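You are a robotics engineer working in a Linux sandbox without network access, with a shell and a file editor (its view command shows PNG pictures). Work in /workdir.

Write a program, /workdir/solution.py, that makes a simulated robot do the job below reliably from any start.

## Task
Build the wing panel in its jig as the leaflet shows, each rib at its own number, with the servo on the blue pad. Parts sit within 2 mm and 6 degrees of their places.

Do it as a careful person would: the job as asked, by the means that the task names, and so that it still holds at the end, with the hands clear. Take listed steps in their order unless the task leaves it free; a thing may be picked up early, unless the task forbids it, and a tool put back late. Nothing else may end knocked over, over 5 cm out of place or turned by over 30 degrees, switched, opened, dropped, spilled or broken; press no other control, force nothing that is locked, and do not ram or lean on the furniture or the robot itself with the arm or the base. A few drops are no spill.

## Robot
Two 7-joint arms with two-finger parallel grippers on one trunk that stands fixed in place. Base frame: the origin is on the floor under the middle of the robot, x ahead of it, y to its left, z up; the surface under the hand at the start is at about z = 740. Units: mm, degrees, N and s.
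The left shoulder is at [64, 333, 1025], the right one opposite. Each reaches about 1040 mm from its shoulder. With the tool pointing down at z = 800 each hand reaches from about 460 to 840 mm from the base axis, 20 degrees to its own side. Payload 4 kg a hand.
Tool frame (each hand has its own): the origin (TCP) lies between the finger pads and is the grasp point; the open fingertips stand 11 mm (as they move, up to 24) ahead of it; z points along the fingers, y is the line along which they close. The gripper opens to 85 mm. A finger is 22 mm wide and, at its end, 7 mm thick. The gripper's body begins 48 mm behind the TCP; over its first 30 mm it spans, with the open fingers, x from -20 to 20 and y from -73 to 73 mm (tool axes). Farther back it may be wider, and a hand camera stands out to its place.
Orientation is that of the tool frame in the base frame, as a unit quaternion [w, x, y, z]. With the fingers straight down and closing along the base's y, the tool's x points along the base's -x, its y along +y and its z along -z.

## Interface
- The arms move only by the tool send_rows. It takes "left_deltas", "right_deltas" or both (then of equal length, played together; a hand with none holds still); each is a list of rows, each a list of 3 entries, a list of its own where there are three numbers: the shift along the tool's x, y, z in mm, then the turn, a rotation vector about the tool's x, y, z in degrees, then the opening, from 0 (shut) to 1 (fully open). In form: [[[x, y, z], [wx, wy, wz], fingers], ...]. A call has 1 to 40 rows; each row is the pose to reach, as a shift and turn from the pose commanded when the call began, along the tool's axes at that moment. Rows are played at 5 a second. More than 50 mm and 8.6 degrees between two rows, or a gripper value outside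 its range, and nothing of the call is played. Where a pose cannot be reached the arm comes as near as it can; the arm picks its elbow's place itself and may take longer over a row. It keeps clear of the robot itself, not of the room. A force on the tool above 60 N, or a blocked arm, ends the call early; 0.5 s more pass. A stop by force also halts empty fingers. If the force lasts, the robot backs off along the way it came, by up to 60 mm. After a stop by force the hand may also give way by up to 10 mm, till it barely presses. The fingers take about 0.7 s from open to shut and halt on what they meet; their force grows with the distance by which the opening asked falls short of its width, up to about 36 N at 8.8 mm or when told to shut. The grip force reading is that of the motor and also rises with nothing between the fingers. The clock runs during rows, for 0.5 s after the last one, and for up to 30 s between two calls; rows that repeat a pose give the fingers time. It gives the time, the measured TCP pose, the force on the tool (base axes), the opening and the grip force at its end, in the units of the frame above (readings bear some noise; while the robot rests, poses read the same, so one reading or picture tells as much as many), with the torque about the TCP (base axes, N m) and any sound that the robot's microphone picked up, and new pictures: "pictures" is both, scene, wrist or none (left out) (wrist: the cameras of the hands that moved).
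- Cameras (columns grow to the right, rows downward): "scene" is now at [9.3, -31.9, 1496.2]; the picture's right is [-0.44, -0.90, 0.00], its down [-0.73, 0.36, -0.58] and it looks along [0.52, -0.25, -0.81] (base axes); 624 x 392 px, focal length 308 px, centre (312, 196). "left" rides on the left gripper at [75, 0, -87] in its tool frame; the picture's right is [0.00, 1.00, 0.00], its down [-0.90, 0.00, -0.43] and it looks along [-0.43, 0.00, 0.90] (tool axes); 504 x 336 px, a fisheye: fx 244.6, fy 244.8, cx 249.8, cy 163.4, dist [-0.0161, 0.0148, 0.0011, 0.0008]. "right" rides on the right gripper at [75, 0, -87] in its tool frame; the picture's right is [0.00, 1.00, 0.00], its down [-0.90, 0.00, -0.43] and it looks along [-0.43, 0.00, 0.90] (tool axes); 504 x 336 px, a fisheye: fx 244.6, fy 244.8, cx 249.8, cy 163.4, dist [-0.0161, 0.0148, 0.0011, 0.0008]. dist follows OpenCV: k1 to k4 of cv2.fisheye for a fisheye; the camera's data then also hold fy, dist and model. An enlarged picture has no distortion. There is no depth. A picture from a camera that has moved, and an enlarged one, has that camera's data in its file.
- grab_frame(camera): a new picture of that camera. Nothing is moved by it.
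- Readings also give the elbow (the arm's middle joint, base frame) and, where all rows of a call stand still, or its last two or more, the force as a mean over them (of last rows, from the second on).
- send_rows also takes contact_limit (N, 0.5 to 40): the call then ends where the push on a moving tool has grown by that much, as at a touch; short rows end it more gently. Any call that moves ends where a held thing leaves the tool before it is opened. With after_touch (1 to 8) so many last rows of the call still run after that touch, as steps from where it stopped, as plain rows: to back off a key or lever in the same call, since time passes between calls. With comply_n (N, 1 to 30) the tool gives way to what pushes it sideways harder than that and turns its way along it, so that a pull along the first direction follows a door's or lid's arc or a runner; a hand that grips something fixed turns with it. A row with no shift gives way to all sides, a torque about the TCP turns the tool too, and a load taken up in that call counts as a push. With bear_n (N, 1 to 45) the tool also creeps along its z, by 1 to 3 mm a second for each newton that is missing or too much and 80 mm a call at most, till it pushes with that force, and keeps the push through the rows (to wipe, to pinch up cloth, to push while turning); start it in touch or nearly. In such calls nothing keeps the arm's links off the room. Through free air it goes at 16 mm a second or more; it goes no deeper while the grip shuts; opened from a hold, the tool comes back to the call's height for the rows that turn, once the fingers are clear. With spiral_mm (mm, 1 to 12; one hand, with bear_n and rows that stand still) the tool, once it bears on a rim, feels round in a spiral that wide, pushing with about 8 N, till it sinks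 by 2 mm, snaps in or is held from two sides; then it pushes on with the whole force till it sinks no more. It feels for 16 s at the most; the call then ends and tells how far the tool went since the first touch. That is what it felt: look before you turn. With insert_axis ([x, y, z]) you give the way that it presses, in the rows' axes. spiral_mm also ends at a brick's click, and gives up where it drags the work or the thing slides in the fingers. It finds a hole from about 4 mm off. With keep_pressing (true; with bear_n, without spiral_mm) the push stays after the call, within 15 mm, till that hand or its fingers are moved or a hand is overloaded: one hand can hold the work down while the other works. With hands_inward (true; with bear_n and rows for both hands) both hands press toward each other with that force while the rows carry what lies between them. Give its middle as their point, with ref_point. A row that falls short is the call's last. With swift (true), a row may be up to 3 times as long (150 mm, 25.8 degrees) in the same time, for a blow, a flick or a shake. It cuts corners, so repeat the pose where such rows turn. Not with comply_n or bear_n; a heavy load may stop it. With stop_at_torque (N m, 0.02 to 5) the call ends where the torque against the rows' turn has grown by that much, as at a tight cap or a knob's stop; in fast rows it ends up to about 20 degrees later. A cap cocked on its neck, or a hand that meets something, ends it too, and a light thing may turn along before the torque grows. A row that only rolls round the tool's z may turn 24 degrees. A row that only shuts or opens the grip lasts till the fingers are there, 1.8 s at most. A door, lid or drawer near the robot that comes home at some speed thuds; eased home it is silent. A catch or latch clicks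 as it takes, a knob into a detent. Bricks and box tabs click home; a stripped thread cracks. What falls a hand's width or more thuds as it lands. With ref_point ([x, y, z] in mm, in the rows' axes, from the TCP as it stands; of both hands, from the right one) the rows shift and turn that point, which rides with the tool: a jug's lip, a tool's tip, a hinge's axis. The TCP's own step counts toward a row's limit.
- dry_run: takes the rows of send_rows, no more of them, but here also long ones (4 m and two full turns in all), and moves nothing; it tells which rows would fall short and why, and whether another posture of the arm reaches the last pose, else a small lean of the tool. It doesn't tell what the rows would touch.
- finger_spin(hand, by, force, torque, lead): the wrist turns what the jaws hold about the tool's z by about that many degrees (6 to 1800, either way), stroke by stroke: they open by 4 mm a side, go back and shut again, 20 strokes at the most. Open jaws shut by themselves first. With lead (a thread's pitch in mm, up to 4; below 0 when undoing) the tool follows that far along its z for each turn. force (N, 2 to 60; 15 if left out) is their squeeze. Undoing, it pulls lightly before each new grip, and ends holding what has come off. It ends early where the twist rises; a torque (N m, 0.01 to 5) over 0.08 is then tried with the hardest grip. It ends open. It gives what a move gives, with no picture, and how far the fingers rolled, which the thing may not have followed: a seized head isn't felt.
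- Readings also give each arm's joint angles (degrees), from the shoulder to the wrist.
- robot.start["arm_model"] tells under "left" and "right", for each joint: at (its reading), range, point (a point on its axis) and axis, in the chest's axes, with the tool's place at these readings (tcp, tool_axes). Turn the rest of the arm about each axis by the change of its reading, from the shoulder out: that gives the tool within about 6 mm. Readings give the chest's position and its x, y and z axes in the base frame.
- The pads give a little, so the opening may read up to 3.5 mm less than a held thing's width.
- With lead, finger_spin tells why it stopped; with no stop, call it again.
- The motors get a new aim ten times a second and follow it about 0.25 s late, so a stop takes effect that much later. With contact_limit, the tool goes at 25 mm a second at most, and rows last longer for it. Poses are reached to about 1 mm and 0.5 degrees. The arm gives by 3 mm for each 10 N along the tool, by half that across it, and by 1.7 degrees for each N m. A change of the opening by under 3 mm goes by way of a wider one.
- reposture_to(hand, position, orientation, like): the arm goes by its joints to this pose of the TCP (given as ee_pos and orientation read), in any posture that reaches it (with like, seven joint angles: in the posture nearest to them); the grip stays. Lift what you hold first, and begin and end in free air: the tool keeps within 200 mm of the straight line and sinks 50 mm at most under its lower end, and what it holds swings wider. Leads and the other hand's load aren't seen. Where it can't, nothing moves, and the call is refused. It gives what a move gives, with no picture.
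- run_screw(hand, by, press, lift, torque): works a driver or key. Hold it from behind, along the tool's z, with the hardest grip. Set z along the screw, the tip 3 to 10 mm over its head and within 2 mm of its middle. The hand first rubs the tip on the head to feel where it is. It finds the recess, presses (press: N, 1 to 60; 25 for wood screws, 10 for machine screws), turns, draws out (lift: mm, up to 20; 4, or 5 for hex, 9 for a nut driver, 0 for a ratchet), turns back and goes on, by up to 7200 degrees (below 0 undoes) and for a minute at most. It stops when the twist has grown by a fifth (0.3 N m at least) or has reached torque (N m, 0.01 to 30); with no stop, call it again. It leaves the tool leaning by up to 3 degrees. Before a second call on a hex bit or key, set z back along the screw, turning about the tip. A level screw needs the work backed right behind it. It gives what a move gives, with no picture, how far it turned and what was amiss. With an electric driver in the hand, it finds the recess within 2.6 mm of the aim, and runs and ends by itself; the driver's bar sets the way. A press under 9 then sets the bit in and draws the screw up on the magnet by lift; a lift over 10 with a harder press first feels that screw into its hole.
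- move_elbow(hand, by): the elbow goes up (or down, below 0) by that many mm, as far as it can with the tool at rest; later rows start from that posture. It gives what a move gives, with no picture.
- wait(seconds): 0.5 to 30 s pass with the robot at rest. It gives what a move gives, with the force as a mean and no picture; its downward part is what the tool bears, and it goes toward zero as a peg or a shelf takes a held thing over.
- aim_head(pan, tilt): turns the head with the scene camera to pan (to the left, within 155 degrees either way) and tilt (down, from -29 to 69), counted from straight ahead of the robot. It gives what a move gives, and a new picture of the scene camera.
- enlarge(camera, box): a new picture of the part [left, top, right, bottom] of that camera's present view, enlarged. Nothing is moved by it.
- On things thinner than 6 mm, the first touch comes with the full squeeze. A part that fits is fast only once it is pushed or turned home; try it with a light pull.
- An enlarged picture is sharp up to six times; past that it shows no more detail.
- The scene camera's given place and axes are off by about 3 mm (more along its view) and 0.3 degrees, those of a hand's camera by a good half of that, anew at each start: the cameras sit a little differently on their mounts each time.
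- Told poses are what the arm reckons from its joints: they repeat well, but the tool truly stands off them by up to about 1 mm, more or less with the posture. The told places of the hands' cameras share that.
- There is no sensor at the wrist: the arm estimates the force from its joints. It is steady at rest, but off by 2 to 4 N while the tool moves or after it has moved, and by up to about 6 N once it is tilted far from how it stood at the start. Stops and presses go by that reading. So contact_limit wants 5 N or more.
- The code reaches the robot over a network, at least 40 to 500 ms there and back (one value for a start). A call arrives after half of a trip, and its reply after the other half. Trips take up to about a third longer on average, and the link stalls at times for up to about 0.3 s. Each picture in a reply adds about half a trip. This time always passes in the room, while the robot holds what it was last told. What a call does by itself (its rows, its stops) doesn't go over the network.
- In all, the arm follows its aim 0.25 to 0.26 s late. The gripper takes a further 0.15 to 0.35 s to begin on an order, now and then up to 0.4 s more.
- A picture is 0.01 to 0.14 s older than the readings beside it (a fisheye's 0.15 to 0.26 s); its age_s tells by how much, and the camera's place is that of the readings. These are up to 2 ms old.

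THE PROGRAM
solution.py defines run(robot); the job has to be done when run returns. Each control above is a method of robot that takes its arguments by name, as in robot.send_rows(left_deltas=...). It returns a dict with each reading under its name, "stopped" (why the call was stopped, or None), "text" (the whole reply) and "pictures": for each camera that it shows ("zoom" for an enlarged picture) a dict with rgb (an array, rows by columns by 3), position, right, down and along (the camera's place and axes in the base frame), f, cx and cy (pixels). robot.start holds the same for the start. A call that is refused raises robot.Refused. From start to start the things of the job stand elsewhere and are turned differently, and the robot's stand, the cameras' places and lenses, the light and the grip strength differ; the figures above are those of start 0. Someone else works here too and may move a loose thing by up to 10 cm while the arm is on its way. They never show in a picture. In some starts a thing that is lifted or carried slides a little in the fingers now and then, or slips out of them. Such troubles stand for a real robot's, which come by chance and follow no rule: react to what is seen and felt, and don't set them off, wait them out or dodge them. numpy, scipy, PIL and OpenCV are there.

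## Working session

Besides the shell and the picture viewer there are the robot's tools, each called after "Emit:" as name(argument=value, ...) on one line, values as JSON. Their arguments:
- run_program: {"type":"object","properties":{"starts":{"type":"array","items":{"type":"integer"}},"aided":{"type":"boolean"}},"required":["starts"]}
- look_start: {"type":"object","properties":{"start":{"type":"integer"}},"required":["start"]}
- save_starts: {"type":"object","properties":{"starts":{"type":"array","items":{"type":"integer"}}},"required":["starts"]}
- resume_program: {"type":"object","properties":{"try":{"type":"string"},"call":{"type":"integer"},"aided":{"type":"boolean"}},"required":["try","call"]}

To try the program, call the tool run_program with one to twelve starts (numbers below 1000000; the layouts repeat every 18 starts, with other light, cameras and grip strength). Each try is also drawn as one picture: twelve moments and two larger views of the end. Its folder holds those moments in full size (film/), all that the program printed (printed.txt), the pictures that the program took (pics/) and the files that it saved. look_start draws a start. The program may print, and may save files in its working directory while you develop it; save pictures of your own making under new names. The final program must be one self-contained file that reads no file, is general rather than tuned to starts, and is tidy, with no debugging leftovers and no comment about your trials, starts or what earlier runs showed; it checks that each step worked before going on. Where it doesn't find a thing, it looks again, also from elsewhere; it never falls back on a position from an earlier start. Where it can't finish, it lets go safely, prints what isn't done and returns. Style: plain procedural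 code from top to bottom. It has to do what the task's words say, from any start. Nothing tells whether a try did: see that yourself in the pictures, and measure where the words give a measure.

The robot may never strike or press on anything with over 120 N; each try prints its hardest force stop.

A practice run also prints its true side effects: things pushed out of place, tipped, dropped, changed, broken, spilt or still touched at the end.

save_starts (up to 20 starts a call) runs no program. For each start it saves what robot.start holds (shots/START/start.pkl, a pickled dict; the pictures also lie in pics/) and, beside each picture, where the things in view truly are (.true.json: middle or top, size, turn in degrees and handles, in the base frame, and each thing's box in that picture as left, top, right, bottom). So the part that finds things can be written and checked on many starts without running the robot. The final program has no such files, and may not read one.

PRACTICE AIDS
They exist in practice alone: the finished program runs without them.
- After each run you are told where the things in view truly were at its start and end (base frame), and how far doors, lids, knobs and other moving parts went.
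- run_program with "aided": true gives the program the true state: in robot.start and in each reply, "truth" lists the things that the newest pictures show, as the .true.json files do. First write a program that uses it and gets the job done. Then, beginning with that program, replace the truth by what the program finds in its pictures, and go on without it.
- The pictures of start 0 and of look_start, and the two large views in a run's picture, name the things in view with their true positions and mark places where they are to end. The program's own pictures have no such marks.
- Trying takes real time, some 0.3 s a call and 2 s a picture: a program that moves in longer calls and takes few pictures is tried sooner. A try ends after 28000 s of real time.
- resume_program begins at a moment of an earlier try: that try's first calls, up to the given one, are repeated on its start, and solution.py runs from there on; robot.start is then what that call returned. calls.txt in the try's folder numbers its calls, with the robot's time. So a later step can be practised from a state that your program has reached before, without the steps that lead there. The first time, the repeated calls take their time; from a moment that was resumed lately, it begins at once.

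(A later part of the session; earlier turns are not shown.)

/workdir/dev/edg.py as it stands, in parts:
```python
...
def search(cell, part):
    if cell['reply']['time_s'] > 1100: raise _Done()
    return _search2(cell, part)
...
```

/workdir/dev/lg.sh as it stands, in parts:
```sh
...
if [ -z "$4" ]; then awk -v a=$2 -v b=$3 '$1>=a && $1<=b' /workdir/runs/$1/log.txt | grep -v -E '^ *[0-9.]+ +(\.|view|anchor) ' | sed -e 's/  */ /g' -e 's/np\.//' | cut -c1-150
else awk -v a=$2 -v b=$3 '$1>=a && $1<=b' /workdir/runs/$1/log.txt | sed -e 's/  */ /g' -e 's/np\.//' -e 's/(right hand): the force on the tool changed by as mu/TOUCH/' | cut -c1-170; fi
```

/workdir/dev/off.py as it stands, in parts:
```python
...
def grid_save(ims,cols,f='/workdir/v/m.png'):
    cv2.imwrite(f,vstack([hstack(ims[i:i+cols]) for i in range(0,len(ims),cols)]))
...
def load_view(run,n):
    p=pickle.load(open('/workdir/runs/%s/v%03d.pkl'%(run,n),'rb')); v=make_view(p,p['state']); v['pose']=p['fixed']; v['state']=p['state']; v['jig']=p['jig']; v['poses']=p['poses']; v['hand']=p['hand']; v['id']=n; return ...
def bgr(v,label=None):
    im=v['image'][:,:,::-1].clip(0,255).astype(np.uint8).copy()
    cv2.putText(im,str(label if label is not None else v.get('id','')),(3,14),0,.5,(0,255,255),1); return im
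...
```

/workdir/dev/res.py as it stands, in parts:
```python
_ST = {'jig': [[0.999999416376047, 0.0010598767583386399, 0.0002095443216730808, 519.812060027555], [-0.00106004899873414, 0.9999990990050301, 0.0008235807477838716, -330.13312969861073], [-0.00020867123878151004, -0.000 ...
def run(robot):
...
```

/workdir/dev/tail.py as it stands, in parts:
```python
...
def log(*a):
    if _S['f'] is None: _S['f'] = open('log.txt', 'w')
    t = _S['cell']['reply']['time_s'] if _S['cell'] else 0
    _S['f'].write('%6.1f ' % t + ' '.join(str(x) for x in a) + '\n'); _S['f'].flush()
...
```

```bash
cd /workdir; for s in 99 100 102 103 106 107; do echo "#### $s"; grep -E 'INJECT|CORRUPT|SETBACK|PUTASIDE|SEARCHED|TURN |SECTION|SEAT|SHOVED|grasp' runs/027_start$s/log.txt | sed -e 's/  */ /g' -e 's/leading edge/LE/' -e 's/trailing edge/TE/' -e 's/array//' | cut -c1-125 | awk '$1>60' | grep -v -E "SEARCHED (servo|front|rear|carbon|dark|red)"; done
```

```text
#### 99
 66.8 CORRUPT TE
 76.4 grasp LE ('cost 0.3 open 20.0 w 8.0', False, ([ 0. , -0. , -6.7]), 'h0 s0')
 96.7 INJECT LE [-18.9 -97. 33.7] y52.5 p-0.0 r0
 100.9 SETBACK in check_hold it slipped out of the fingers
 167.2 SEARCHED LE True [ -14.7 -100.5 4.5] y52.8 p0.0 r180
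 191.4 grasp LE ('cost 15.4 open 20.0 w 8.0', True, ([ 0. , -0. , 4.6]), 'h53 s0')
 213.4 TURN LE
 251.6 grasp LE ('cost 0.9 open 20.0 w 8.0', False, ([ 0. , 0. , -6.7]), 'h-89 s28')
 283.1 SECTION LE [ 10.4 -0.2 130. ] y-89.8 p-0.2 r90 [0.21 0.27 0.36 0.2 0.2 0.37 0.06 0.15]
 283.1 SEAT LE False False False
 309.1 PUTASIDE LE [ 20. -472. -23.] y-0.0 p0.0 r90
 322.2 grasp LE ('cost 21.2 open 21.0 w 9.0', True, ([-161.5, -4.2, 0. ]), 'h-1 s0')
 340.9 SETBACK in take the fingers met something
 415.4 SEARCHED LE True [ 22.4 -471.8 -22.5] y-0.6 p0.0 r-0
 446.1 grasp LE ('cost 0.5 open 20.0 w 8.0', True, ([ 0. , -0. , -4.7]), 'h-1 s0')
 476.0 SECTION LE [ 10.9 0.6 127.7] y-90.2 p0.0 r90 [0.62 0.54 0.62 0.28 0.42 0.78 0.38 0.43]
 476.0 SEAT LE False False False
 496.6 PUTASIDE LE [ 20. -472. -23.] y180.0 p-0.0 r90
 513.9 grasp LE ('cost 17.6 open 21.2 w 9.0', True, ([19. , -5.9, -0. ]), 'h0 s1')
 534.1 TURN LE
 566.8 grasp LE ('cost 1.5 open 20.0 w 8.0', False, ([19. , -0. , -6.7]), 'h-90 s30')
 611.4 SECTION LE [ 10. 0. 130.1] y89.8 p-0.1 r-0 [0.67 0.43 0.42 0.35 0.46 0.55 0.35 0.45]
 633.5 SEAT LE True [ 0.22 -0.14 0.32 -0.19 -3.95 -0.08] True
 652.7 grasp TE ('cost 15.2 open 30.0 w 18.0', False, ([0. , 0. , 5.6]), 'h0 s0')
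 671.2 TURN TE
 708.3 grasp TE ('cost 0.9 open 30.0 w 18.0', False, ([-0. , -0. , -5.6]), 'h-90 s30')
 740.8 SECTION TE [ 10.3 -0.5 129.4] y89.8 p0.0 r-180 [0.77 0.28 0.88 0.15 0.84 0.28 0.78 0.26]
 740.8 SEAT TE False False False
 760.3 PUTASIDE TE [ 20. -328. -3.5] y-0.0 p0.0 r180
 770.0 grasp TE ('cost 15.8 open 30.0 w 18.0', False, ([19. , -0. , 5.6]), 'h-0 s0')
 788.6 TURN TE
 825.8 grasp TE ('cost 1.5 open 30.0 w 18.0', False, ([19. , -0. , -5.7]), 'h-90 s28')
 857.6 SECTION TE [ 10.5 -0.1 130. ] y-90.2 p-0.0 r-0 [0.84 0.28 0.91 0.31 0.95 0.24 0.83 0.35]
 861.8 SETBACK in check_hold it slipped out of the fingers
 999.0 SEARCHED TE True [60.2 -5.1 2.5] y-100.4 p0.0 r0
1016.5 grasp TE ('cost 2.7 open 30.0 w 18.0', True, ([ 9.5, -0. , -3.1]), 'h-100 s0')
1035.8 SETBACK in check_hold it slipped out of the fingers
1165.9 SEARCHED TE True [13.8 -2. 15.1] y-101.4 p-4.0 r-2
#### 100
 67.3 grasp LE ('cost 15.1 open 20.0 w 8.0', False, ([0. , 0. , 6.7]), 'h0 s0')
 82.8 TURN LE
 114.4 SETBACK in measure_held it does not show in the fingers
 197.1 SEARCHED LE True [ 15.1 207.6 2. ] y-79.8 p0.9 r-25
 215.7 grasp LE ('cost 2.7 open 20.5 w 8.0', False, ([-9.5, 0. , -6.2]), 'h-80 s9')
 231.2 SETBACK in take the fingers missed it
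 311.8 SEARCHED LE True [ 18.6 208.1 2.2] y-79.8 p1.7 r-37
 328.8 grasp LE ('cost 3.5 open 20.0 w 8.0', False, ([-9.5, -0. , -6.7]), 'h-80 s23')
 345.1 SETBACK in take the fingers missed it
 428.8 SEARCHED LE True [ 20.9 208.5 1.1] y-79.7 p5.6 r-37
 458.4 SETBACK in locate it has moved
 512.2 SEARCHED rib 5 True [-91.9 364.1 0.5] y-0.1 p-0.0 r-0
 531.6 grasp LE ('cost 2.2 open 20.9 w 8.0', False, ([-19. , 0. , -6.7]), 'h-80 s6')
 547.6 SETBACK in take the fingers missed it
 630.6 SEARCHED LE True [ 20.1 208.3 1.1] y-79.8 p5.6 r-37
 652.4 grasp LE ('cost 1.8 open 20.0 w 8.0', False, ([-9.5, 0. , -6.7]), 'h100 s6')
 667.6 SETBACK in take the fingers missed it
 750.4 SEARCHED LE True [ 25.7 209.9 0.9] y-79.9 p5.6 r-37
 769.8 grasp LE ('cost 1.9 open 12.5 w 8.0', False, ([ 0. , -0. , -6.7]), 'h-80 s5')
 782.9 SETBACK in take the fingers met something
 865.0 SEARCHED LE True [ 26.2 209.7 0.8] y-80.0 p5.6 r-38
 883.8 grasp LE ('cost 2.4 open 20.0 w 8.0', False, ([-28.5, 0. , -6.7]), 'h100 s5')
 899.4 SETBACK in take the fingers missed it
 981.3 SEARCHED LE True [ 30.8 211.7 0.3] y-79.7 p5.6 r-32
 998.5 grasp LE ('cost 2.2 open 20.0 w 8.0', False, ([-9.5, 0. , -6.7]), 'h-80 s13')
1024.3 SECTION LE [ 9.9 0.2 130.8] y89.7 p0.1 r180 [0.27 0.37 0.59 0.12 0.32 0.26 0.01 0.46]
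1024.3 SEAT LE False False False
1041.3 PUTASIDE LE [ 20. -232. -1.5] y0.0 p-0.0 r180
1049.5 grasp LE ('cost 15.8 open 20.0 w 8.0', False, ([19. , 0. , 6.7]), 'h0 s0')
1065.2 TURN LE
1097.6 grasp LE ('cost 0.9 open 20.0 w 8.0', False, ([-0. , 0. , -6.6]), 'h-90 s30')
1125.1 SECTION LE [ 10. 0.1 129.5] y90.0 p0.0 r0 [0.6 0.51 0.31 0.43 0.4 0.5 0.37 0.43]
1141.6 SEAT LE True [ 0.29 0.05 0.01 -0.12 4.13 0.06] True
#### 102
 62.3 CORRUPT TE
 71.3 grasp LE ('cost 0.4 open 20.0 w 8.0', False, ([-0. , -0. , -6.7]), 'h0 s0')
 90.7 INJECT LE [-24.4 -77.6 34. ] y60.0 p-0.0 r-0
 94.6 SETBACK in check_hold it slipped out of the fingers
 235.2 SEARCHED LE True [-20.1 -79.4 11.8] y59.7 p3.3 r6
 254.1 grasp LE ('cost 1.4 open 21.0 w 8.0', False, ([-0. , -0. , -6.8]), 'h60 s3')
 275.2 SECTION LE [ 9.4 0.6 130.4] y90.1 p-0.1 r-0 [0.6 0.43 0.35 0.34 0.46 0.59 0.21 0.46]
 297.0 SEAT LE True [ 0.25 0.18 0.21 -0.12 3.86 0.05] True
 313.4 grasp TE ('cost 15.3 open 30.0 w 18.0', False, ([0. , 0. , 5.6]), 'h0 s0')
 329.1 TURN TE
 364.2 grasp TE ('cost 0.9 open 30.1 w 18.0', False, ([ 0. , -0. , -5.6]), 'h-91 s32')
 394.8 SECTION TE [ 10.4 -0.3 130. ] y89.7 p-0.1 r-0 [0.82 0.23 0.79 0.14 0.77 0.25 0.8 0.31]
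 455.0 SETBACK in seat it does not go in
 473.7 PUTASIDE TE [ 20. -328. -3.5] y0.0 p0.0 r-0
 512.2 grasp TE ('cost 1.6 open 30.0 w 18.0', False, ([19. , -0. , -5.6]), 'h0 s6')
 535.7 SECTION TE [ 11.1 0. 129.7] y89.9 p0.1 r-180 [0.76 0.25 0.89 0.39 0.79 0.24 0.76 0.34]
 535.7 SEAT TE False False False
 554.5 PUTASIDE TE [ 20. -328. -3.5] y0.0 p0.0 r180
 563.6 grasp TE ('cost 15.9 open 30.0 w 18.0', False, ([-19. , -0. , 5.6]), 'h0 s0')
 582.1 TURN TE
 617.5 grasp TE ('cost 0.8 open 30.1 w 18.0', False, ([ 0. , 0. , -5.6]), 'h90 s30')
 642.6 SECTION TE [ 10.2 -0.1 130.2] y-89.8 p-0.1 r-0 [0.72 0.2 0.76 0.14 0.76 0.22 0.65 0.19]
 666.6 SEAT TE True [ 0.05 -0.26 1.25 -1.99 -12.07 -0.05] False
 679.9 grasp TE ('cost 2.4 open 30.0 w 18.0', False, ([-0. , 0. , -5.7]), 'h81 s17')
 702.9 SECTION TE [ 10.6 0.1 129.9] y-89.7 p0.1 r-0 [0.62 0.31 0.68 0.14 0.79 0.24 0.66 0.34]
 775.0 SETBACK in seat it does not go in
 793.6 PUTASIDE TE [ 20. -328. -3.5] y0.0 p0.0 r-0
 836.0 grasp TE ('cost 1.7 open 30.0 w 18.0', False, ([38. , 0. , -5.6]), 'h0 s0')
 858.8 SECTION TE [ 10.1 -0.2 130.9] y-90.3 p-0.0 r-0 [0.64 0.08 0.66 0.21 0.69 0.05 0.54 0.18]
 885.7 SEAT TE False False False
 904.5 PUTASIDE TE [ 20. -328. -3.5] y0.0 p0.0 r-0
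 913.8 grasp TE ('cost 2.0 open 30.0 w 18.0', False, ([-9.5, -0. , -5.7]), 'h0 s13')
 938.8 SECTION TE [ 9.4 -0.3 130.7] y89.9 p0.2 r-0 [0.63 0.11 0.61 0.14 0.61 0.12 0.62 0.16]
 993.6 SEAT TE True [ 0.11 -0.41 1.21 -1.97 -12.23 -0.07] False
1007.4 grasp TE ('cost 2.5 open 30.7 w 18.0', False, ([-0. , 0. , -6.5]), 'h81 s0')
1030.8 SECTION TE [ 10.1 0.5 129.7] y-90.0 p0.1 r-0 [0.68 0.25 0.89 0.14 0.9 0.25 0.84 0.19]
1055.2 SEAT TE True [ 0.39 -0.38 -0. -0.11 -0.5 -0.03] True
#### 103
 62.2 CORRUPT LE
 70.8 grasp LE ('cost 15.2 open 20.0 w 8.0', False, ([-0. , 0. , 6.7]), 'h0 s0')
 87.9 TURN LE
 122.2 grasp LE ('cost 0.8 open 20.1 w 8.0', False, ([ 0. , -0. , -6.7]), 'h88 s32')
 147.9 SECTION LE [ 10.5 0. 130.2] y-90.0 p-0.1 r90 [0.25 0.34 0.17 0.16 0.2 0.36 0.09 0.14]
 147.9 SEAT LE False False False
 172.2 PUTASIDE LE [ 20. -472. -23.] y0.0 p0.0 r90
 184.1 grasp LE ('cost 21.3 open 21.0 w 9.0', True, ([-161.5, -4.2, 0. ]), 'h0 s0')
 201.6 TURN LE
 234.0 grasp LE ('cost 1.6 open 20.2 w 8.0', False, ([19. , -0. , -6.7]), 'h91 s28')
 260.1 SECTION LE [ 9.6 -0.3 130.9] y-90.0 p0.1 r90 [0.41 0.52 0.53 0.16 0.37 0.56 0.13 0.54]
 260.1 SEAT LE False False False
 278.6 PUTASIDE LE [ 0. -472. -23.] y180.0 p-0.0 r90
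 294.5 grasp LE None
 294.5 grasp LE None
 294.5 SHOVED LE [ -6.6 -476.8 -29.8] y180.0 p0.0 r91
 294.5 SETBACK in fetch there is no room for the fingers
 397.2 SEARCHED LE True [ -5.9 -477.2 -23.4] y179.9 p0.0 r20
 423.2 grasp LE ('cost 1.1 open 20.0 w 8.0', True, ([-0. , -0. , -4.7]), 'h180 s0')
 454.7 SECTION LE [ 9.1 0.3 129.5] y90.2 p0.0 r180 [0.38 0.43 0.61 0.3 0.55 0.42 0.18 0.47]
 454.7 SEAT LE False False False
 472.3 PUTASIDE LE [ 20. -232. -1.5] y0.0 p0.0 r180
 481.1 grasp LE ('cost 15.8 open 20.0 w 8.0', False, ([19. , 0. , 6.7]), 'h0 s0')
 498.6 TURN LE
 532.9 grasp LE ('cost 0.8 open 20.0 w 8.0', False, ([-0. , 0. , -6.6]), 'h-90 s30')
 563.7 SECTION LE [ 9.6 0.4 129.7] y89.9 p0.0 r0 [0.61 0.44 0.35 0.28 0.44 0.4 0.38 0.46]
 584.4 SEAT LE True [ 0.36 -0.56 0.12 -0.11 3.09 0.03] True
 602.0 grasp TE ('cost 0.4 open 30.0 w 18.0', False, ([-0. , -0. , -5.6]), 'h0 s0')
 619.9 INJECT TE [ 45.3 -238.6 33.9] y22.0 p0.0 r0
 623.8 SETBACK in check_hold it slipped out of the fingers
 684.6 SEARCHED TE True [ 46.1 -235.3 7.8] y20.9 p-2.0 r-5
 704.1 grasp TE ('cost 1.5 open 26.3 w 18.0', False, ([ 9.5, -0. , -5.6]), 'h21 s4')
 729.6 SECTION TE [ 10.1 -0.1 129.9] y89.8 p-0.1 r-180 [0.65 0.15 0.8 0.15 0.72 0.17 0.63 0.25]
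 729.6 SEAT TE False False False
 748.1 PUTASIDE TE [ 20. -328. -3.5] y0.0 p0.0 r180
 757.0 grasp TE ('cost 15.9 open 30.0 w 18.0', False, ([19. , 0. , 5.6]), 'h-0 s0')
 774.9 TURN TE
 809.8 grasp TE ('cost 0.8 open 30.1 w 18.0', False, ([-0. , -0. , -5.6]), 'h-91 s30')
 840.1 SECTION TE [ 10.4 0.1 129.9] y-89.8 p-0.1 r-180 [0.75 0.13 0.7 0.15 0.68 0.14 0.75 0.23]
 840.1 SEAT TE False False False
 863.4 PUTASIDE TE [ 20. -328. -3.5] y0.0 p0.0 r180
 872.0 grasp TE ('cost 15.9 open 30.0 w 18.0', False, ([-19. , 0. , 5.6]), 'h0 s0')
 889.5 TURN TE
 924.6 grasp TE ('cost 0.8 open 30.0 w 18.0', False, ([ 0. , 0. , -5.6]), 'h90 s30')
 950.2 SECTION TE [ 9.5 -0.2 130.2] y90.0 p0.3 r180 [0.57 0.12 0.78 0.16 0.64 0.15 0.6 0.24]
 950.2 SEAT TE False False False
 968.7 PUTASIDE TE [ 20. -328. -3.5] y0.0 p0.0 r180
 977.5 grasp TE ('cost 15.9 open 30.0 w 18.0', False, ([-0. , 0. , 5.6]), 'h180 s0')
 994.8 TURN TE
1029.7 grasp TE ('cost 1.4 open 30.0 w 18.0', False, ([-19. , -0. , -5.7]), 'h89 s30')
1060.4 SECTION TE [ 11. -0.4 129.3] y-89.8 p-0.1 r0 [0.64 0.07 0.82 0.16 0.82 0.14 0.7 0.23]
1129.3 SETBACK in seat it does not go in
1147.9 PUTASIDE TE [ 20. -328. -3.5] y0.0 p0.0 r-0
#### 106
 60.1 CORRUPT LE
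 68.1 grasp LE ('cost 15.1 open 20.0 w 8.0', False, ([0. , 0. , 6.7]), 'h0 s0')
 83.8 TURN LE
 116.4 SETBACK in measure_held it does not show in the fingers
 197.8 SEARCHED LE True [ 12.6 206. 1.8] y-86.1 p5.6 r-150
 217.2 grasp LE ('cost 18.6 open 20.0 w 8.0', False, ([-9.5, -0. , 6.7]), 'h96 s29')
 234.8 TURN LE
 271.0 grasp LE ('cost 0.7 open 20.0 w 8.0', False, ([-0. , 0. , -6.7]), 'h90 s29')
 299.4 SECTION LE [ 10.4 0.2 130.2] y90.1 p0.1 r-0 [0.73 0.42 0.34 0.36 0.49 0.46 0.3 0.43]
 315.7 SEAT LE True [ 0.26 -0.59 -0.05 -0.1 3.55 0.08] True
 331.9 grasp TE ('cost 0.3 open 30.0 w 18.0', False, ([ 0. , -0. , -5.6]), 'h0 s0')
 348.8 INJECT TE [ 27.7 -297.9 33.4] y7.5 p0.0 r0
 352.9 SETBACK in check_hold it slipped out of the fingers
 408.9 SEARCHED TE True [ 28.4 -299.6 3.9] y6.4 p1.7 r13
 426.4 grasp TE ('cost 2.6 open 30.0 w 18.0', False, ([28.5, -0. , -5.7]), 'h7 s12')
 447.7 SECTION TE [ 10.4 0.6 129.4] y89.7 p-0.2 r-180 [0.86 0.26 0.9 0.14 0.79 0.25 0.78 0.32]
 447.7 SEAT TE False False False
 464.9 PUTASIDE TE [ 20. -328. -3.5] y-0.0 p-0.0 r180
 473.3 grasp TE ('cost 15.8 open 30.0 w 18.0', False, ([19. , 0. , 5.6]), 'h0 s0')
 490.1 TURN TE
 523.7 grasp TE ('cost 0.9 open 30.1 w 18.0', False, ([ 0. , 0. , -5.6]), 'h-90 s30')
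 551.8 SECTION TE [ 9. 0. 129.3] y89.5 p0.0 r-180 [0.72 0.17 0.86 0.15 0.81 0.17 0.76 0.26]
 551.8 SEAT TE False False False
 568.9 PUTASIDE TE [ 20. -328. -3.5] y-0.0 p-0.0 r180
 577.4 grasp TE ('cost 15.8 open 30.0 w 18.0', False, ([-19. , 0. , 5.6]), 'h0 s0')
 593.8 TURN TE
 627.7 grasp TE ('cost 0.7 open 30.1 w 18.0', False, ([-0. , -0. , -5.6]), 'h91 s30')
 652.0 SECTION TE [ 9.8 0.1 130.6] y89.9 p-0.0 r-180 [0.7 0.03 0.77 0.15 0.77 0.03 0.65 0.15]
 652.0 SEAT TE False False False
 669.4 PUTASIDE TE [ 20. -328. -3.5] y-0.0 p-0.0 r180
 677.8 grasp TE ('cost 16.3 open 30.0 w 18.0', False, ([-9.5, -0. , 5.6]), 'h-180 s0')
 694.5 TURN TE
 728.1 grasp TE ('cost 1.3 open 30.0 w 18.0', False, ([19. , 0. , -5.7]), 'h90 s30')
 756.8 SECTION TE [ 9.5 -0.1 130.3] y89.9 p-0.0 r180 [0.72 0.12 0.76 0.14 0.7 0.17 0.66 0.22]
 756.8 SEAT TE False False False
 773.5 PUTASIDE TE [ 20. -328. -3.5] y-0.0 p-0.0 r180
 782.0 grasp TE ('cost 16.5 open 30.0 w 18.0', False, ([38. , 0. , 5.6]), 'h0 s0')
 798.7 TURN TE
 832.3 grasp TE ('cost 1.5 open 30.1 w 18.0', False, ([19. , -0. , -5.6]), 'h-90 s29')
 860.4 SECTION TE [ 9.9 -0. 129.4] y-89.9 p-0.2 r0 [0.88 0.27 0.95 0.14 0.96 0.24 0.79 0.34]
 881.9 SEAT TE True [ 0.31 -0.1 1.06 -1.91 -11.85 -0.03] False
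 894.9 grasp TE ('cost 2.3 open 30.0 w 18.0', False, ([-0. , 0. , -5.6]), 'h81 s17')
 917.7 SECTION TE [ 10.2 -0.4 130.1] y-89.9 p-0.0 r180 [0.59 0.13 0.63 0.15 0.64 0.15 0.67 0.24]
 917.7 SEAT TE False False False
 934.8 PUTASIDE TE [ 20. -328. -3.5] y180.0 p0.0 r180
 946.2 grasp TE ('cost 16.8 open 30.0 w 18.0', False, ([47.5, 0. , 5.6]), 'h-0 s0')
 960.5 TURN TE
 994.3 grasp TE ('cost 1.5 open 30.0 w 18.0', False, ([-19. , -0. , -5.6]), 'h-90 s30')
1027.6 SECTION TE [ 10.3 0. 129.8] y90.1 p0.3 r180 [0.84 0.26 0.84 0.71 0.75 0.25 0.83 0.32]
1027.6 SEAT TE False False False
1044.2 PUTASIDE TE [ 20. -328. -3.5] y-0.0 p-0.0 r180
1052.7 grasp TE ('cost 17.0 open 30.0 w 18.0', False, ([-28.5, -0. , 5.7]), 'h0 s8')
1073.2 TURN TE
1106.9 grasp TE ('cost 1.3 open 30.0 w 18.0', False, ([-19. , -0. , -5.6]), 'h91 s30')
1130.2 SECTION TE [ 8.8 -0.1 130.3] y89.9 p-0.0 r180 [0.67 0.04 0.85 0.16 0.84 0.15 0.59 0.14]
1130.2 SEAT TE False False False
1147.4 PUTASIDE TE [ 20. -328. -3.5] y-0.0 p-0.0 r180
#### 107
 69.7 grasp LE ('cost 0.3 open 20.0 w 8.0', False, ([-0. , -0. , -6.7]), 'h0 s0')
 87.9 INJECT LE [ -13.3 -116.2 33.7] y45.0 p-0.1 r-0
 91.8 SETBACK in check_hold it slipped out of the fingers
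 174.2 SEARCHED LE True [ -19.7 -108.7 4.5] y43.2 p-0.0 r-0
 194.6 grasp LE ('cost 0.5 open 20.0 w 8.0', True, ([ 0. , 0. , -4.7]), 'h43 s0')
 218.6 SECTION LE [ 10. -0.2 129.5] y90.1 p0.1 r180 [0.3 0.41 0.66 0.14 0.53 0.4 0.12 0.56]
 218.6 SEAT LE False False False
 235.8 PUTASIDE LE [ 20. -232. -1.5] y0.0 p-0.0 r180
 244.4 grasp LE ('cost 15.8 open 20.0 w 8.0', False, ([19. , 0. , 6.7]), 'h0 s0')
 260.7 TURN LE
 293.8 grasp LE ('cost 0.9 open 20.0 w 8.0', False, ([ 0. , 0. , -6.7]), 'h-90 s31')
 323.0 SECTION LE [ 10. -0.3 130.5] y89.7 p-0.2 r0 [0.67 0.39 0.4 0.35 0.45 0.58 0.34 0.47]
 344.6 SEAT LE True [ 0.33 -0.59 0.04 -0.1 3.27 0.06] True
 361.2 grasp TE ('cost 0.3 open 30.0 w 18.0', False, ([-0. , -0. , -5.6]), 'h0 s0')
 379.3 INJECT TE [ 71.3 -148.9 33.6] y44.1 p0.0 r0
 383.5 SETBACK in check_hold it slipped out of the fingers
 439.4 SEARCHED TE True [ 71.2 -146.3 17. ] y43.5 p-5.2 r-6
 456.2 grasp TE ('cost 1.7 open 30.0 w 18.0', False, ([19. , 0. , -5.7]), 'h44 s8')
 480.8 SECTION TE [ 10.1 -0.7 130.2] y90.0 p-0.1 r180 [0.67 0.16 0.82 0.13 0.8 0.11 0.63 0.22]
 480.8 SEAT TE False False False
 498.5 PUTASIDE TE [ 20. -328. -3.5] y0.0 p-0.0 r180
 507.1 grasp TE ('cost 15.8 open 30.0 w 18.0', False, ([19. , -0. , 5.6]), 'h0 s0')
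 523.8 TURN TE
 557.8 grasp TE ('cost 0.9 open 30.0 w 18.0', False, ([ 0. , -0. , -5.6]), 'h-90 s30')
 586.5 SECTION TE [ 10.2 0.1 129.5] y-90.0 p-0.1 r-180 [0.82 0.25 0.83 0.13 0.78 0.24 0.84 0.33]
 586.5 SEAT TE False False False
 603.9 PUTASIDE TE [ 20. -328. -3.5] y180.0 p0.0 r180
 615.5 grasp TE ('cost 15.8 open 30.0 w 18.0', False, ([19. , 0. , 5.6]), 'h0 s0')
 630.9 TURN TE
 664.8 grasp TE ('cost 1.5 open 30.0 w 18.0', False, ([-19. , -0. , -5.6]), 'h-90 s30')
 698.6 SECTION TE [ 10. -0.3 129.2] y89.8 p0.1 r-180 [0.76 0.24 0.86 0.32 0.82 0.24 0.77 0.33]
 698.6 SEAT TE False False False
 715.7 PUTASIDE TE [ 20. -328. -3.5] y0.0 p-0.0 r180
 724.3 grasp TE ('cost 16.3 open 30.0 w 18.0', False, ([-9.5, 0. , 5.6]), 'h-180 s0')
 741.3 TURN TE
 775.2 grasp TE ('cost 0.7 open 30.0 w 18.0', False, ([-0. , -0. , -5.6]), 'h90 s30')
 804.2 SECTION TE [ 9.6 -0.3 129.5] y-90.1 p-0.1 r-180 [0.65 0.18 0.63 0.14 0.64 0.18 0.71 0.26]
 804.2 SEAT TE False False False
 821.4 PUTASIDE TE [ 20. -328. -3.5] y180.0 p0.0 r180
 833.0 grasp TE ('cost 16.5 open 30.0 w 18.0', False, ([38. , 0. , 5.6]), 'h-0 s0')
 847.4 TURN TE
 881.7 grasp TE ('cost 1.4 open 30.0 w 18.0', False, ([19. , -0. , -5.6]), 'h-89 s30')
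 915.0 SECTION TE [ 10.1 -0.1 129.8] y90.0 p-0.0 r-180 [0.69 0.16 0.85 0.13 0.77 0.17 0.58 0.19]
 915.0 SEAT TE False False False
 932.1 PUTASIDE TE [ 20. -328. -3.5] y0.0 p-0.0 r180
 940.7 grasp TE ('cost 16.5 open 30.0 w 18.0', False, ([38. , -0. , 5.6]), 'h0 s0')
 957.5 TURN TE
 991.7 grasp TE ('cost 2.1 open 30.0 w 18.0', False, ([38. , -0. , -5.6]), 'h-90 s31')
1021.3 SECTION TE [ 10.6 -0.1 129.6] y90.1 p0.1 r-180 [0.64 0.23 0.86 0.13 0.8 0.22 0.84 0.33]
1021.3 SEAT TE False False False
1038.1 PUTASIDE TE [ 20. -328. -3.5] y0.0 p-0.0 r180
1046.7 grasp TE ('cost 16.9 open 30.0 w 18.0', False, ([-28.5, 0. , 5.6]), 'h-180 s0')
1063.2 TURN TE
1097.0 grasp TE ('cost 1.3 open 30.0 w 18.0', False, ([19. , -0. , -5.6]), 'h90 s30')
1126.1 SECTION TE [ 10.2 -0. 130.3] y89.8 p0.1 r-180 [0.58 0.02 0.81 0.14 0.7 0.02 0.6 0.13]
1126.1 SEAT TE False False False
1143.1 PUTASIDE TE [ 20. -328. -3.5] y0.0 p-0.0 r180
```

```bash
cd /workdir; cat > dev/t_sec.py <<'EOF'
exec(open('/workdir/dev/off.py').read())
import re
def sections(run):
    L=open('/workdir/runs/%s/log.txt'%run).read().split('\n'); n=None
    for l in L:
        m=re.search(r'view (\d+) left zoom',l)
        if m: n=int(m.group(1))
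        if 'SECTION' in l: yield n, 'leading edge' if 'leading' in l else 'trailing edge', float(l.split()[0])
if __name__=='__main__':
    ims=[]
    for s,which in ((107,(0,1,2,3)),(99,(0,1,2,3,4)),(102,(1,2,3))):
        S=list(sections('027_start%d'%s))
        for i in which:
            v=load_view('027_start%d'%s,S[i][0]); ims.append(cv2.resize(bgr(v,'%d %s %d'%(s,S[i][1][:4],S[i][2])),(378,378),interpolation=cv2.INTER_AREA))
    grid_save(ims,4)
EOF
python3 dev/t_sec.py
```

```text
(no output)
```

View /workdir/v/m.png

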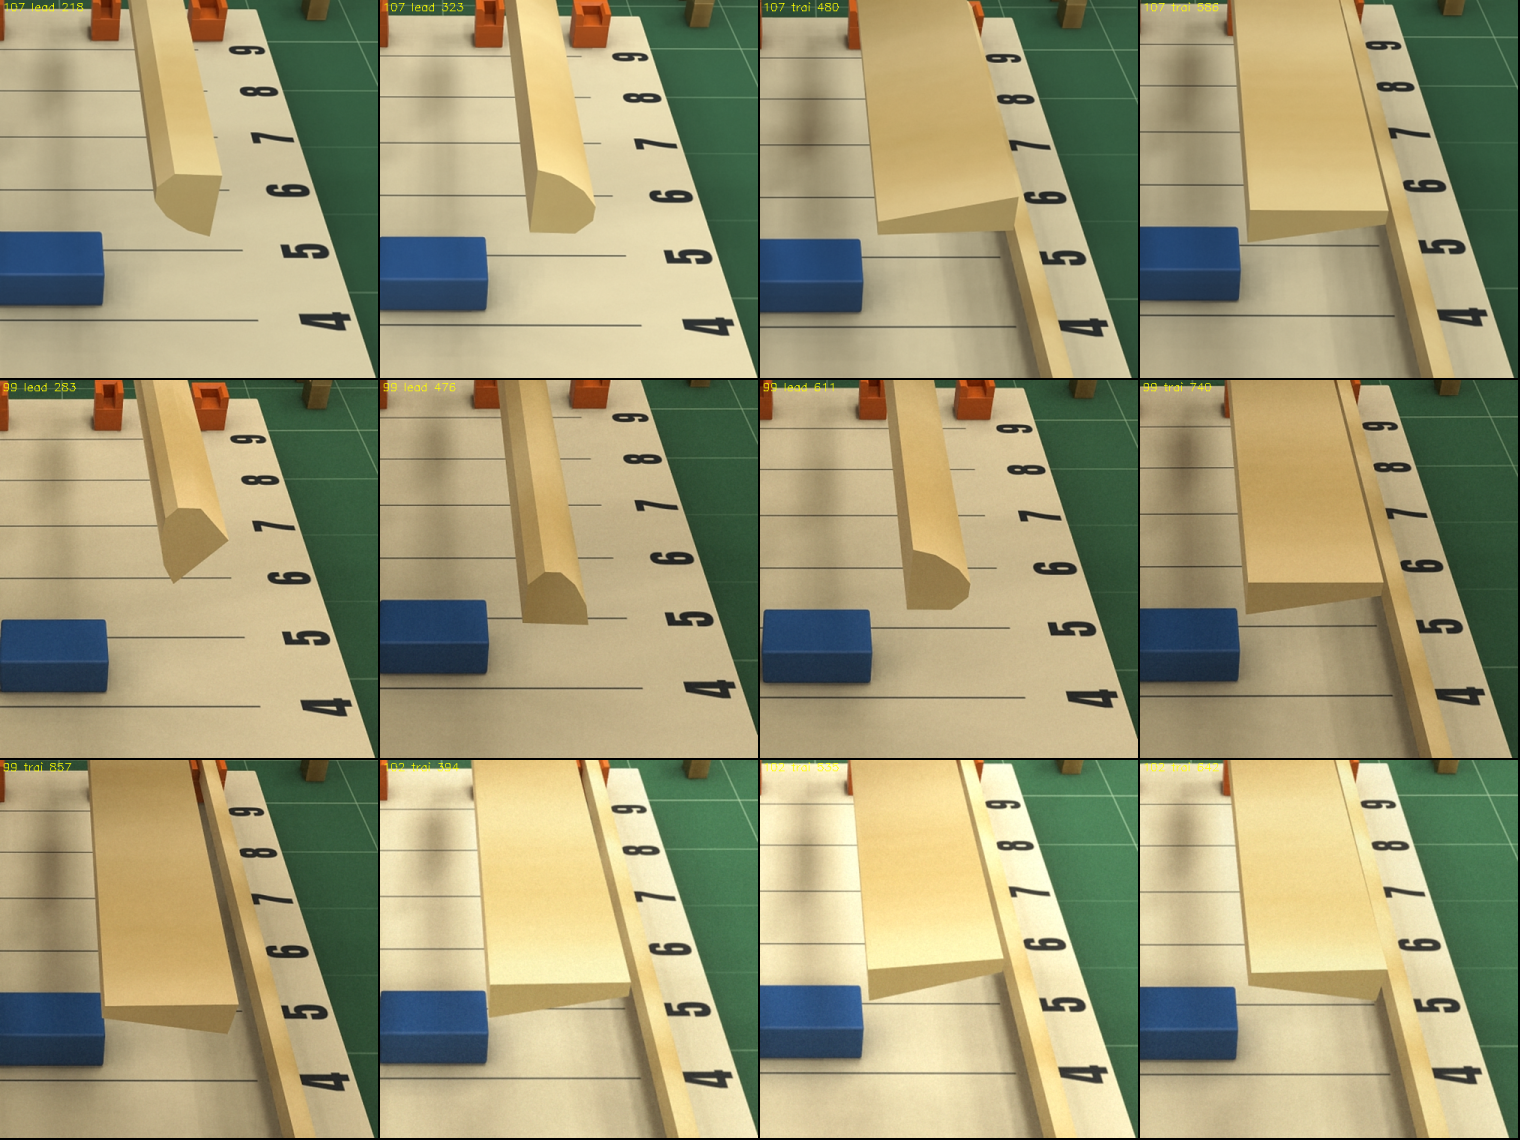

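```bash
cd /workdir && wc -l src/*.py && cat src/i_seat.py
```

```text
  103 src/a_head.py
  217 src/b_shapes.py
  144 src/c_fit.py
   45 src/d_hand.py
  206 src/e_motion.py
  135 src/f_look.py
  326 src/g_search.py
  320 src/h_grasp.py
  132 src/i_seat.py
  229 src/k_run.py
 1857 total

# ---------------------------------------------------------------- setting a part in the jig

ENTRY = dict(comb=7.0, edge=6.0, rib=13.0, servo=19.0, top=5.5)
RETRIES = [(0, 0), (0, 0), (0.35, 0.4), (-0.35, -0.4), (0.35, -0.5), (-0.35, 0.5)]


def nearest_goal(cell, part, pose):
    goals = [cell['jig']['pose'] @ part['place'] @ alike for alike in part['alike']]
    return min(goals, key=lambda goal: length(turn_of(inverse(goal) @ pose)))


def heights(cell, part, pose):
    """How far the points along the middle of the part are above their seat."""
    return (core_of(part, pose) - core_of(part, nearest_goal(cell, part, pose)))[:, 2]


def seated(cell, part, slack=0.0):
    pose = part['pose']
    if pose is None:
        return False
    goal = nearest_goal(cell, part, pose)
    askew = part['size'][0] < SPAN and length(turn_of(inverse(goal) @ pose)) > 5 + 3 * slack
    return (length(pose[:3, 3] - goal[:3, 3]) < 1.6 + slack and apart(part, pose, goal) < 3 + slack
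            and heights(cell, part, pose).max() < 1.6 + slack and not askew)


def watch(cell, x, y, long):
    """Bring the left hand's camera to where it sees a short or a long part's place (jig axes) from the side."""
    jig = cell['jig']['pose']
    if long:
        sides = (max(x - 190, -150), x - 125, min(x + 130, 145), x - 60)
        poses = [jig @ camera_at([side, 270, 210], -90, 50) for side in sides]
    else:
        poses = [jig @ camera_at([30, max(250, y + 260), 200], -90, 65)]
    move(cell, 'left', next((pose for pose in poses if reachable(cell, 'left', pose)), poses[-1]), opening=85)
    view = snap(cell, 'left')
    found = fit_jig(cell, view, spread(3, 0.4))
    if found['share'] > 0.45:
        correction, tool = jig @ inverse(found['pose']), tool_pose(cell, 'left')
        cell['left']['mount'] = inverse(tool) @ correction @ tool @ cell['left']['mount']
        view['pose'] = correction @ view['pose']
    cell['watch'] = view


def both_views(cell, part, pose):
    """The right hand's view, and the left hand's enlargements of the part and of a strip's near end."""
    points, views = apply(pose, part['edges'][:, 0]), [snap(cell, 'right')]
    margins = np.array([(0, 0, 8), (0, 0, -35), (12, 12, 0), (-12, -12, 0)])[:, None]
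    views.append(zoom(cell, 'left', cell['watch'], (points + margins).reshape(-1, 3)))
    if part['size'][0] == SPAN:
        end = np.sign(pose[1, 0]) * np.array([[SPAN / 2 - 45, 0, 0], [SPAN / 2 + 25, 0, 0]])
        views.append(zoom(cell, 'left', cell['watch'], apply(pose, end)))
    return [anchor(cell, view) for view in views]


def measure_in_right(cell, part, unsure):
    """Refine the grip of the right hand; gives the pose of the part."""
    check_hold(cell, part)
    tool, views = tool_pose(cell, 'right'), both_views(cell, part, part['last'])
    pose = lengthwise(cell, part, tool @ measure_held(cell, part, tool, part['grip'], views, unsure), views)
    part['grip'] = inverse(tool) @ pose
    return pose


def lower(cell, part, goal):
    """Line the held part up above its seat and let it down till it bears; whether it is home.
    A rib keeps a little behind its place until its nose has passed the leading edge.
    The front stringer is not pressed, since the ribs would tip about the dark comb."""
    along, entry = cell['jig']['pose'][:3, 0] * (part['kind'] == 'rib'), ENTRY[part['kind']]
    deepest = -0.5 if part['name'] == 'front stringer' else -6.0
    for _ in range(3):
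        haul(cell, part, shift(0.5 * along) @ raised(goal, entry + 3), step=10)
        before = part['grip']
        measure_in_right(cell, part, 0.8)
        if apart(part, part['grip'], before) < 0.6:
            break
    path = [shift(np.interp(z, (6.5, 8.5), (-0.15, 0.5)) * along + z * UP) @ goal @ inverse(part['grip'])
            for z in np.linspace(entry + 1.5, deepest, int((entry - deepest) / 1.4) + 2)]
    follow(cell, 'right', path, contact_limit=10)
    above = heights(cell, part, measure_in_right(cell, part, 1.0))
    return -3 < above.min() < 0.9 and above.max() < 2.4


def bring_in_servo(cell, part, goal):
    """Take the servo from the front to above the pad with its tray across two ribs, which would catch it."""
    jig = cell['jig']['pose']
    across = min((goal @ yaw(angle) for angle in (90, -90)),
                 key=lambda pose: abs(twist(cell, 'right', pose @ inverse(part['grip']))))
    if apply(inverse(jig), cell['right']['aim'][:3, 3])[0] < -70:
        carry(cell, part, shift(-140 * jig[:3, 0]) @ across)
        haul(cell, part, aloft(cell, part, across))


def check_section(cell, part):
    """Show one end of a held edge strip to the left camera, to tell by its section which side is up."""
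    pose = cell['jig']['pose'] @ shift(10, 0, 130) @ yaw(90)
    carry(cell, part, pose)
    watch(cell, 0, 20, long=False)
    end, edges = apply(part['last'], [SPAN / 2, 0, 0]), edge_points(part['solids'][0], 0.7)
    stubs, views = dict(part, edges=edges[np.abs(edges[:, 0, 0]) > SPAN / 2 - 8]), [zoom(cell, 'left', cell['watch'], end[None])]
    fits = [fit(stubs, part['last'] @ turn, spread((3, 2, 3), (5, 0.3, 0.3), pose), views, [], pivot=end, tries=150)
            for turn in ANY_SIDE_UP]
    part['grip'] = part['grip'] @ ANY_SIDE_UP[np.argmax([found['share'] for found in fits])]


def seat(cell, part):
    """Carry the held part to its place, set it in and let go; whether the grip allowed that."""
    obstacles, width = obstacle_points(placed(cell, [part])), finger_gap(cell, 'right')
    cost, goal = goal_for(cell, part, part['grip'], width, obstacles)
    if cost < UNFIT and part['kind'] == 'edge' and part['strayed']:
        check_section(cell, part)
        cost, goal = goal_for(cell, part, part['grip'], width, obstacles)
    if cost == UNFIT:
        return False
    if part['kind'] == 'servo':
        bring_in_servo(cell, part, goal)
    carry(cell, part, raised(goal, ENTRY[part['kind']] + 8))
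    watch(cell, *part['place'][:2, 3], long=part['size'][0] == SPAN)
    measure_in_right(cell, part, 2.0)
    for x, y in RETRIES:
        if seat_cost(cell, part, goal, part['grip'], width - 2, obstacles) == UNFIT:
            return False
        if lower(cell, part, shift(cell['jig']['pose'][:3, :3] @ (x, y, 0)) @ goal):
            break
        haul(cell, part, raised(part['last'], ENTRY[part['kind']]), step=5)
    else:
        raise Setback('it does not go in')
    part.update(pose=tool_pose(cell, 'right') @ part['grip'], grip=None)
    let_go(cell, 'right', width + 4.5, back=50)
    confirm(cell, part, both_views(cell, part, part['pose']), 1.0)
    return True
```

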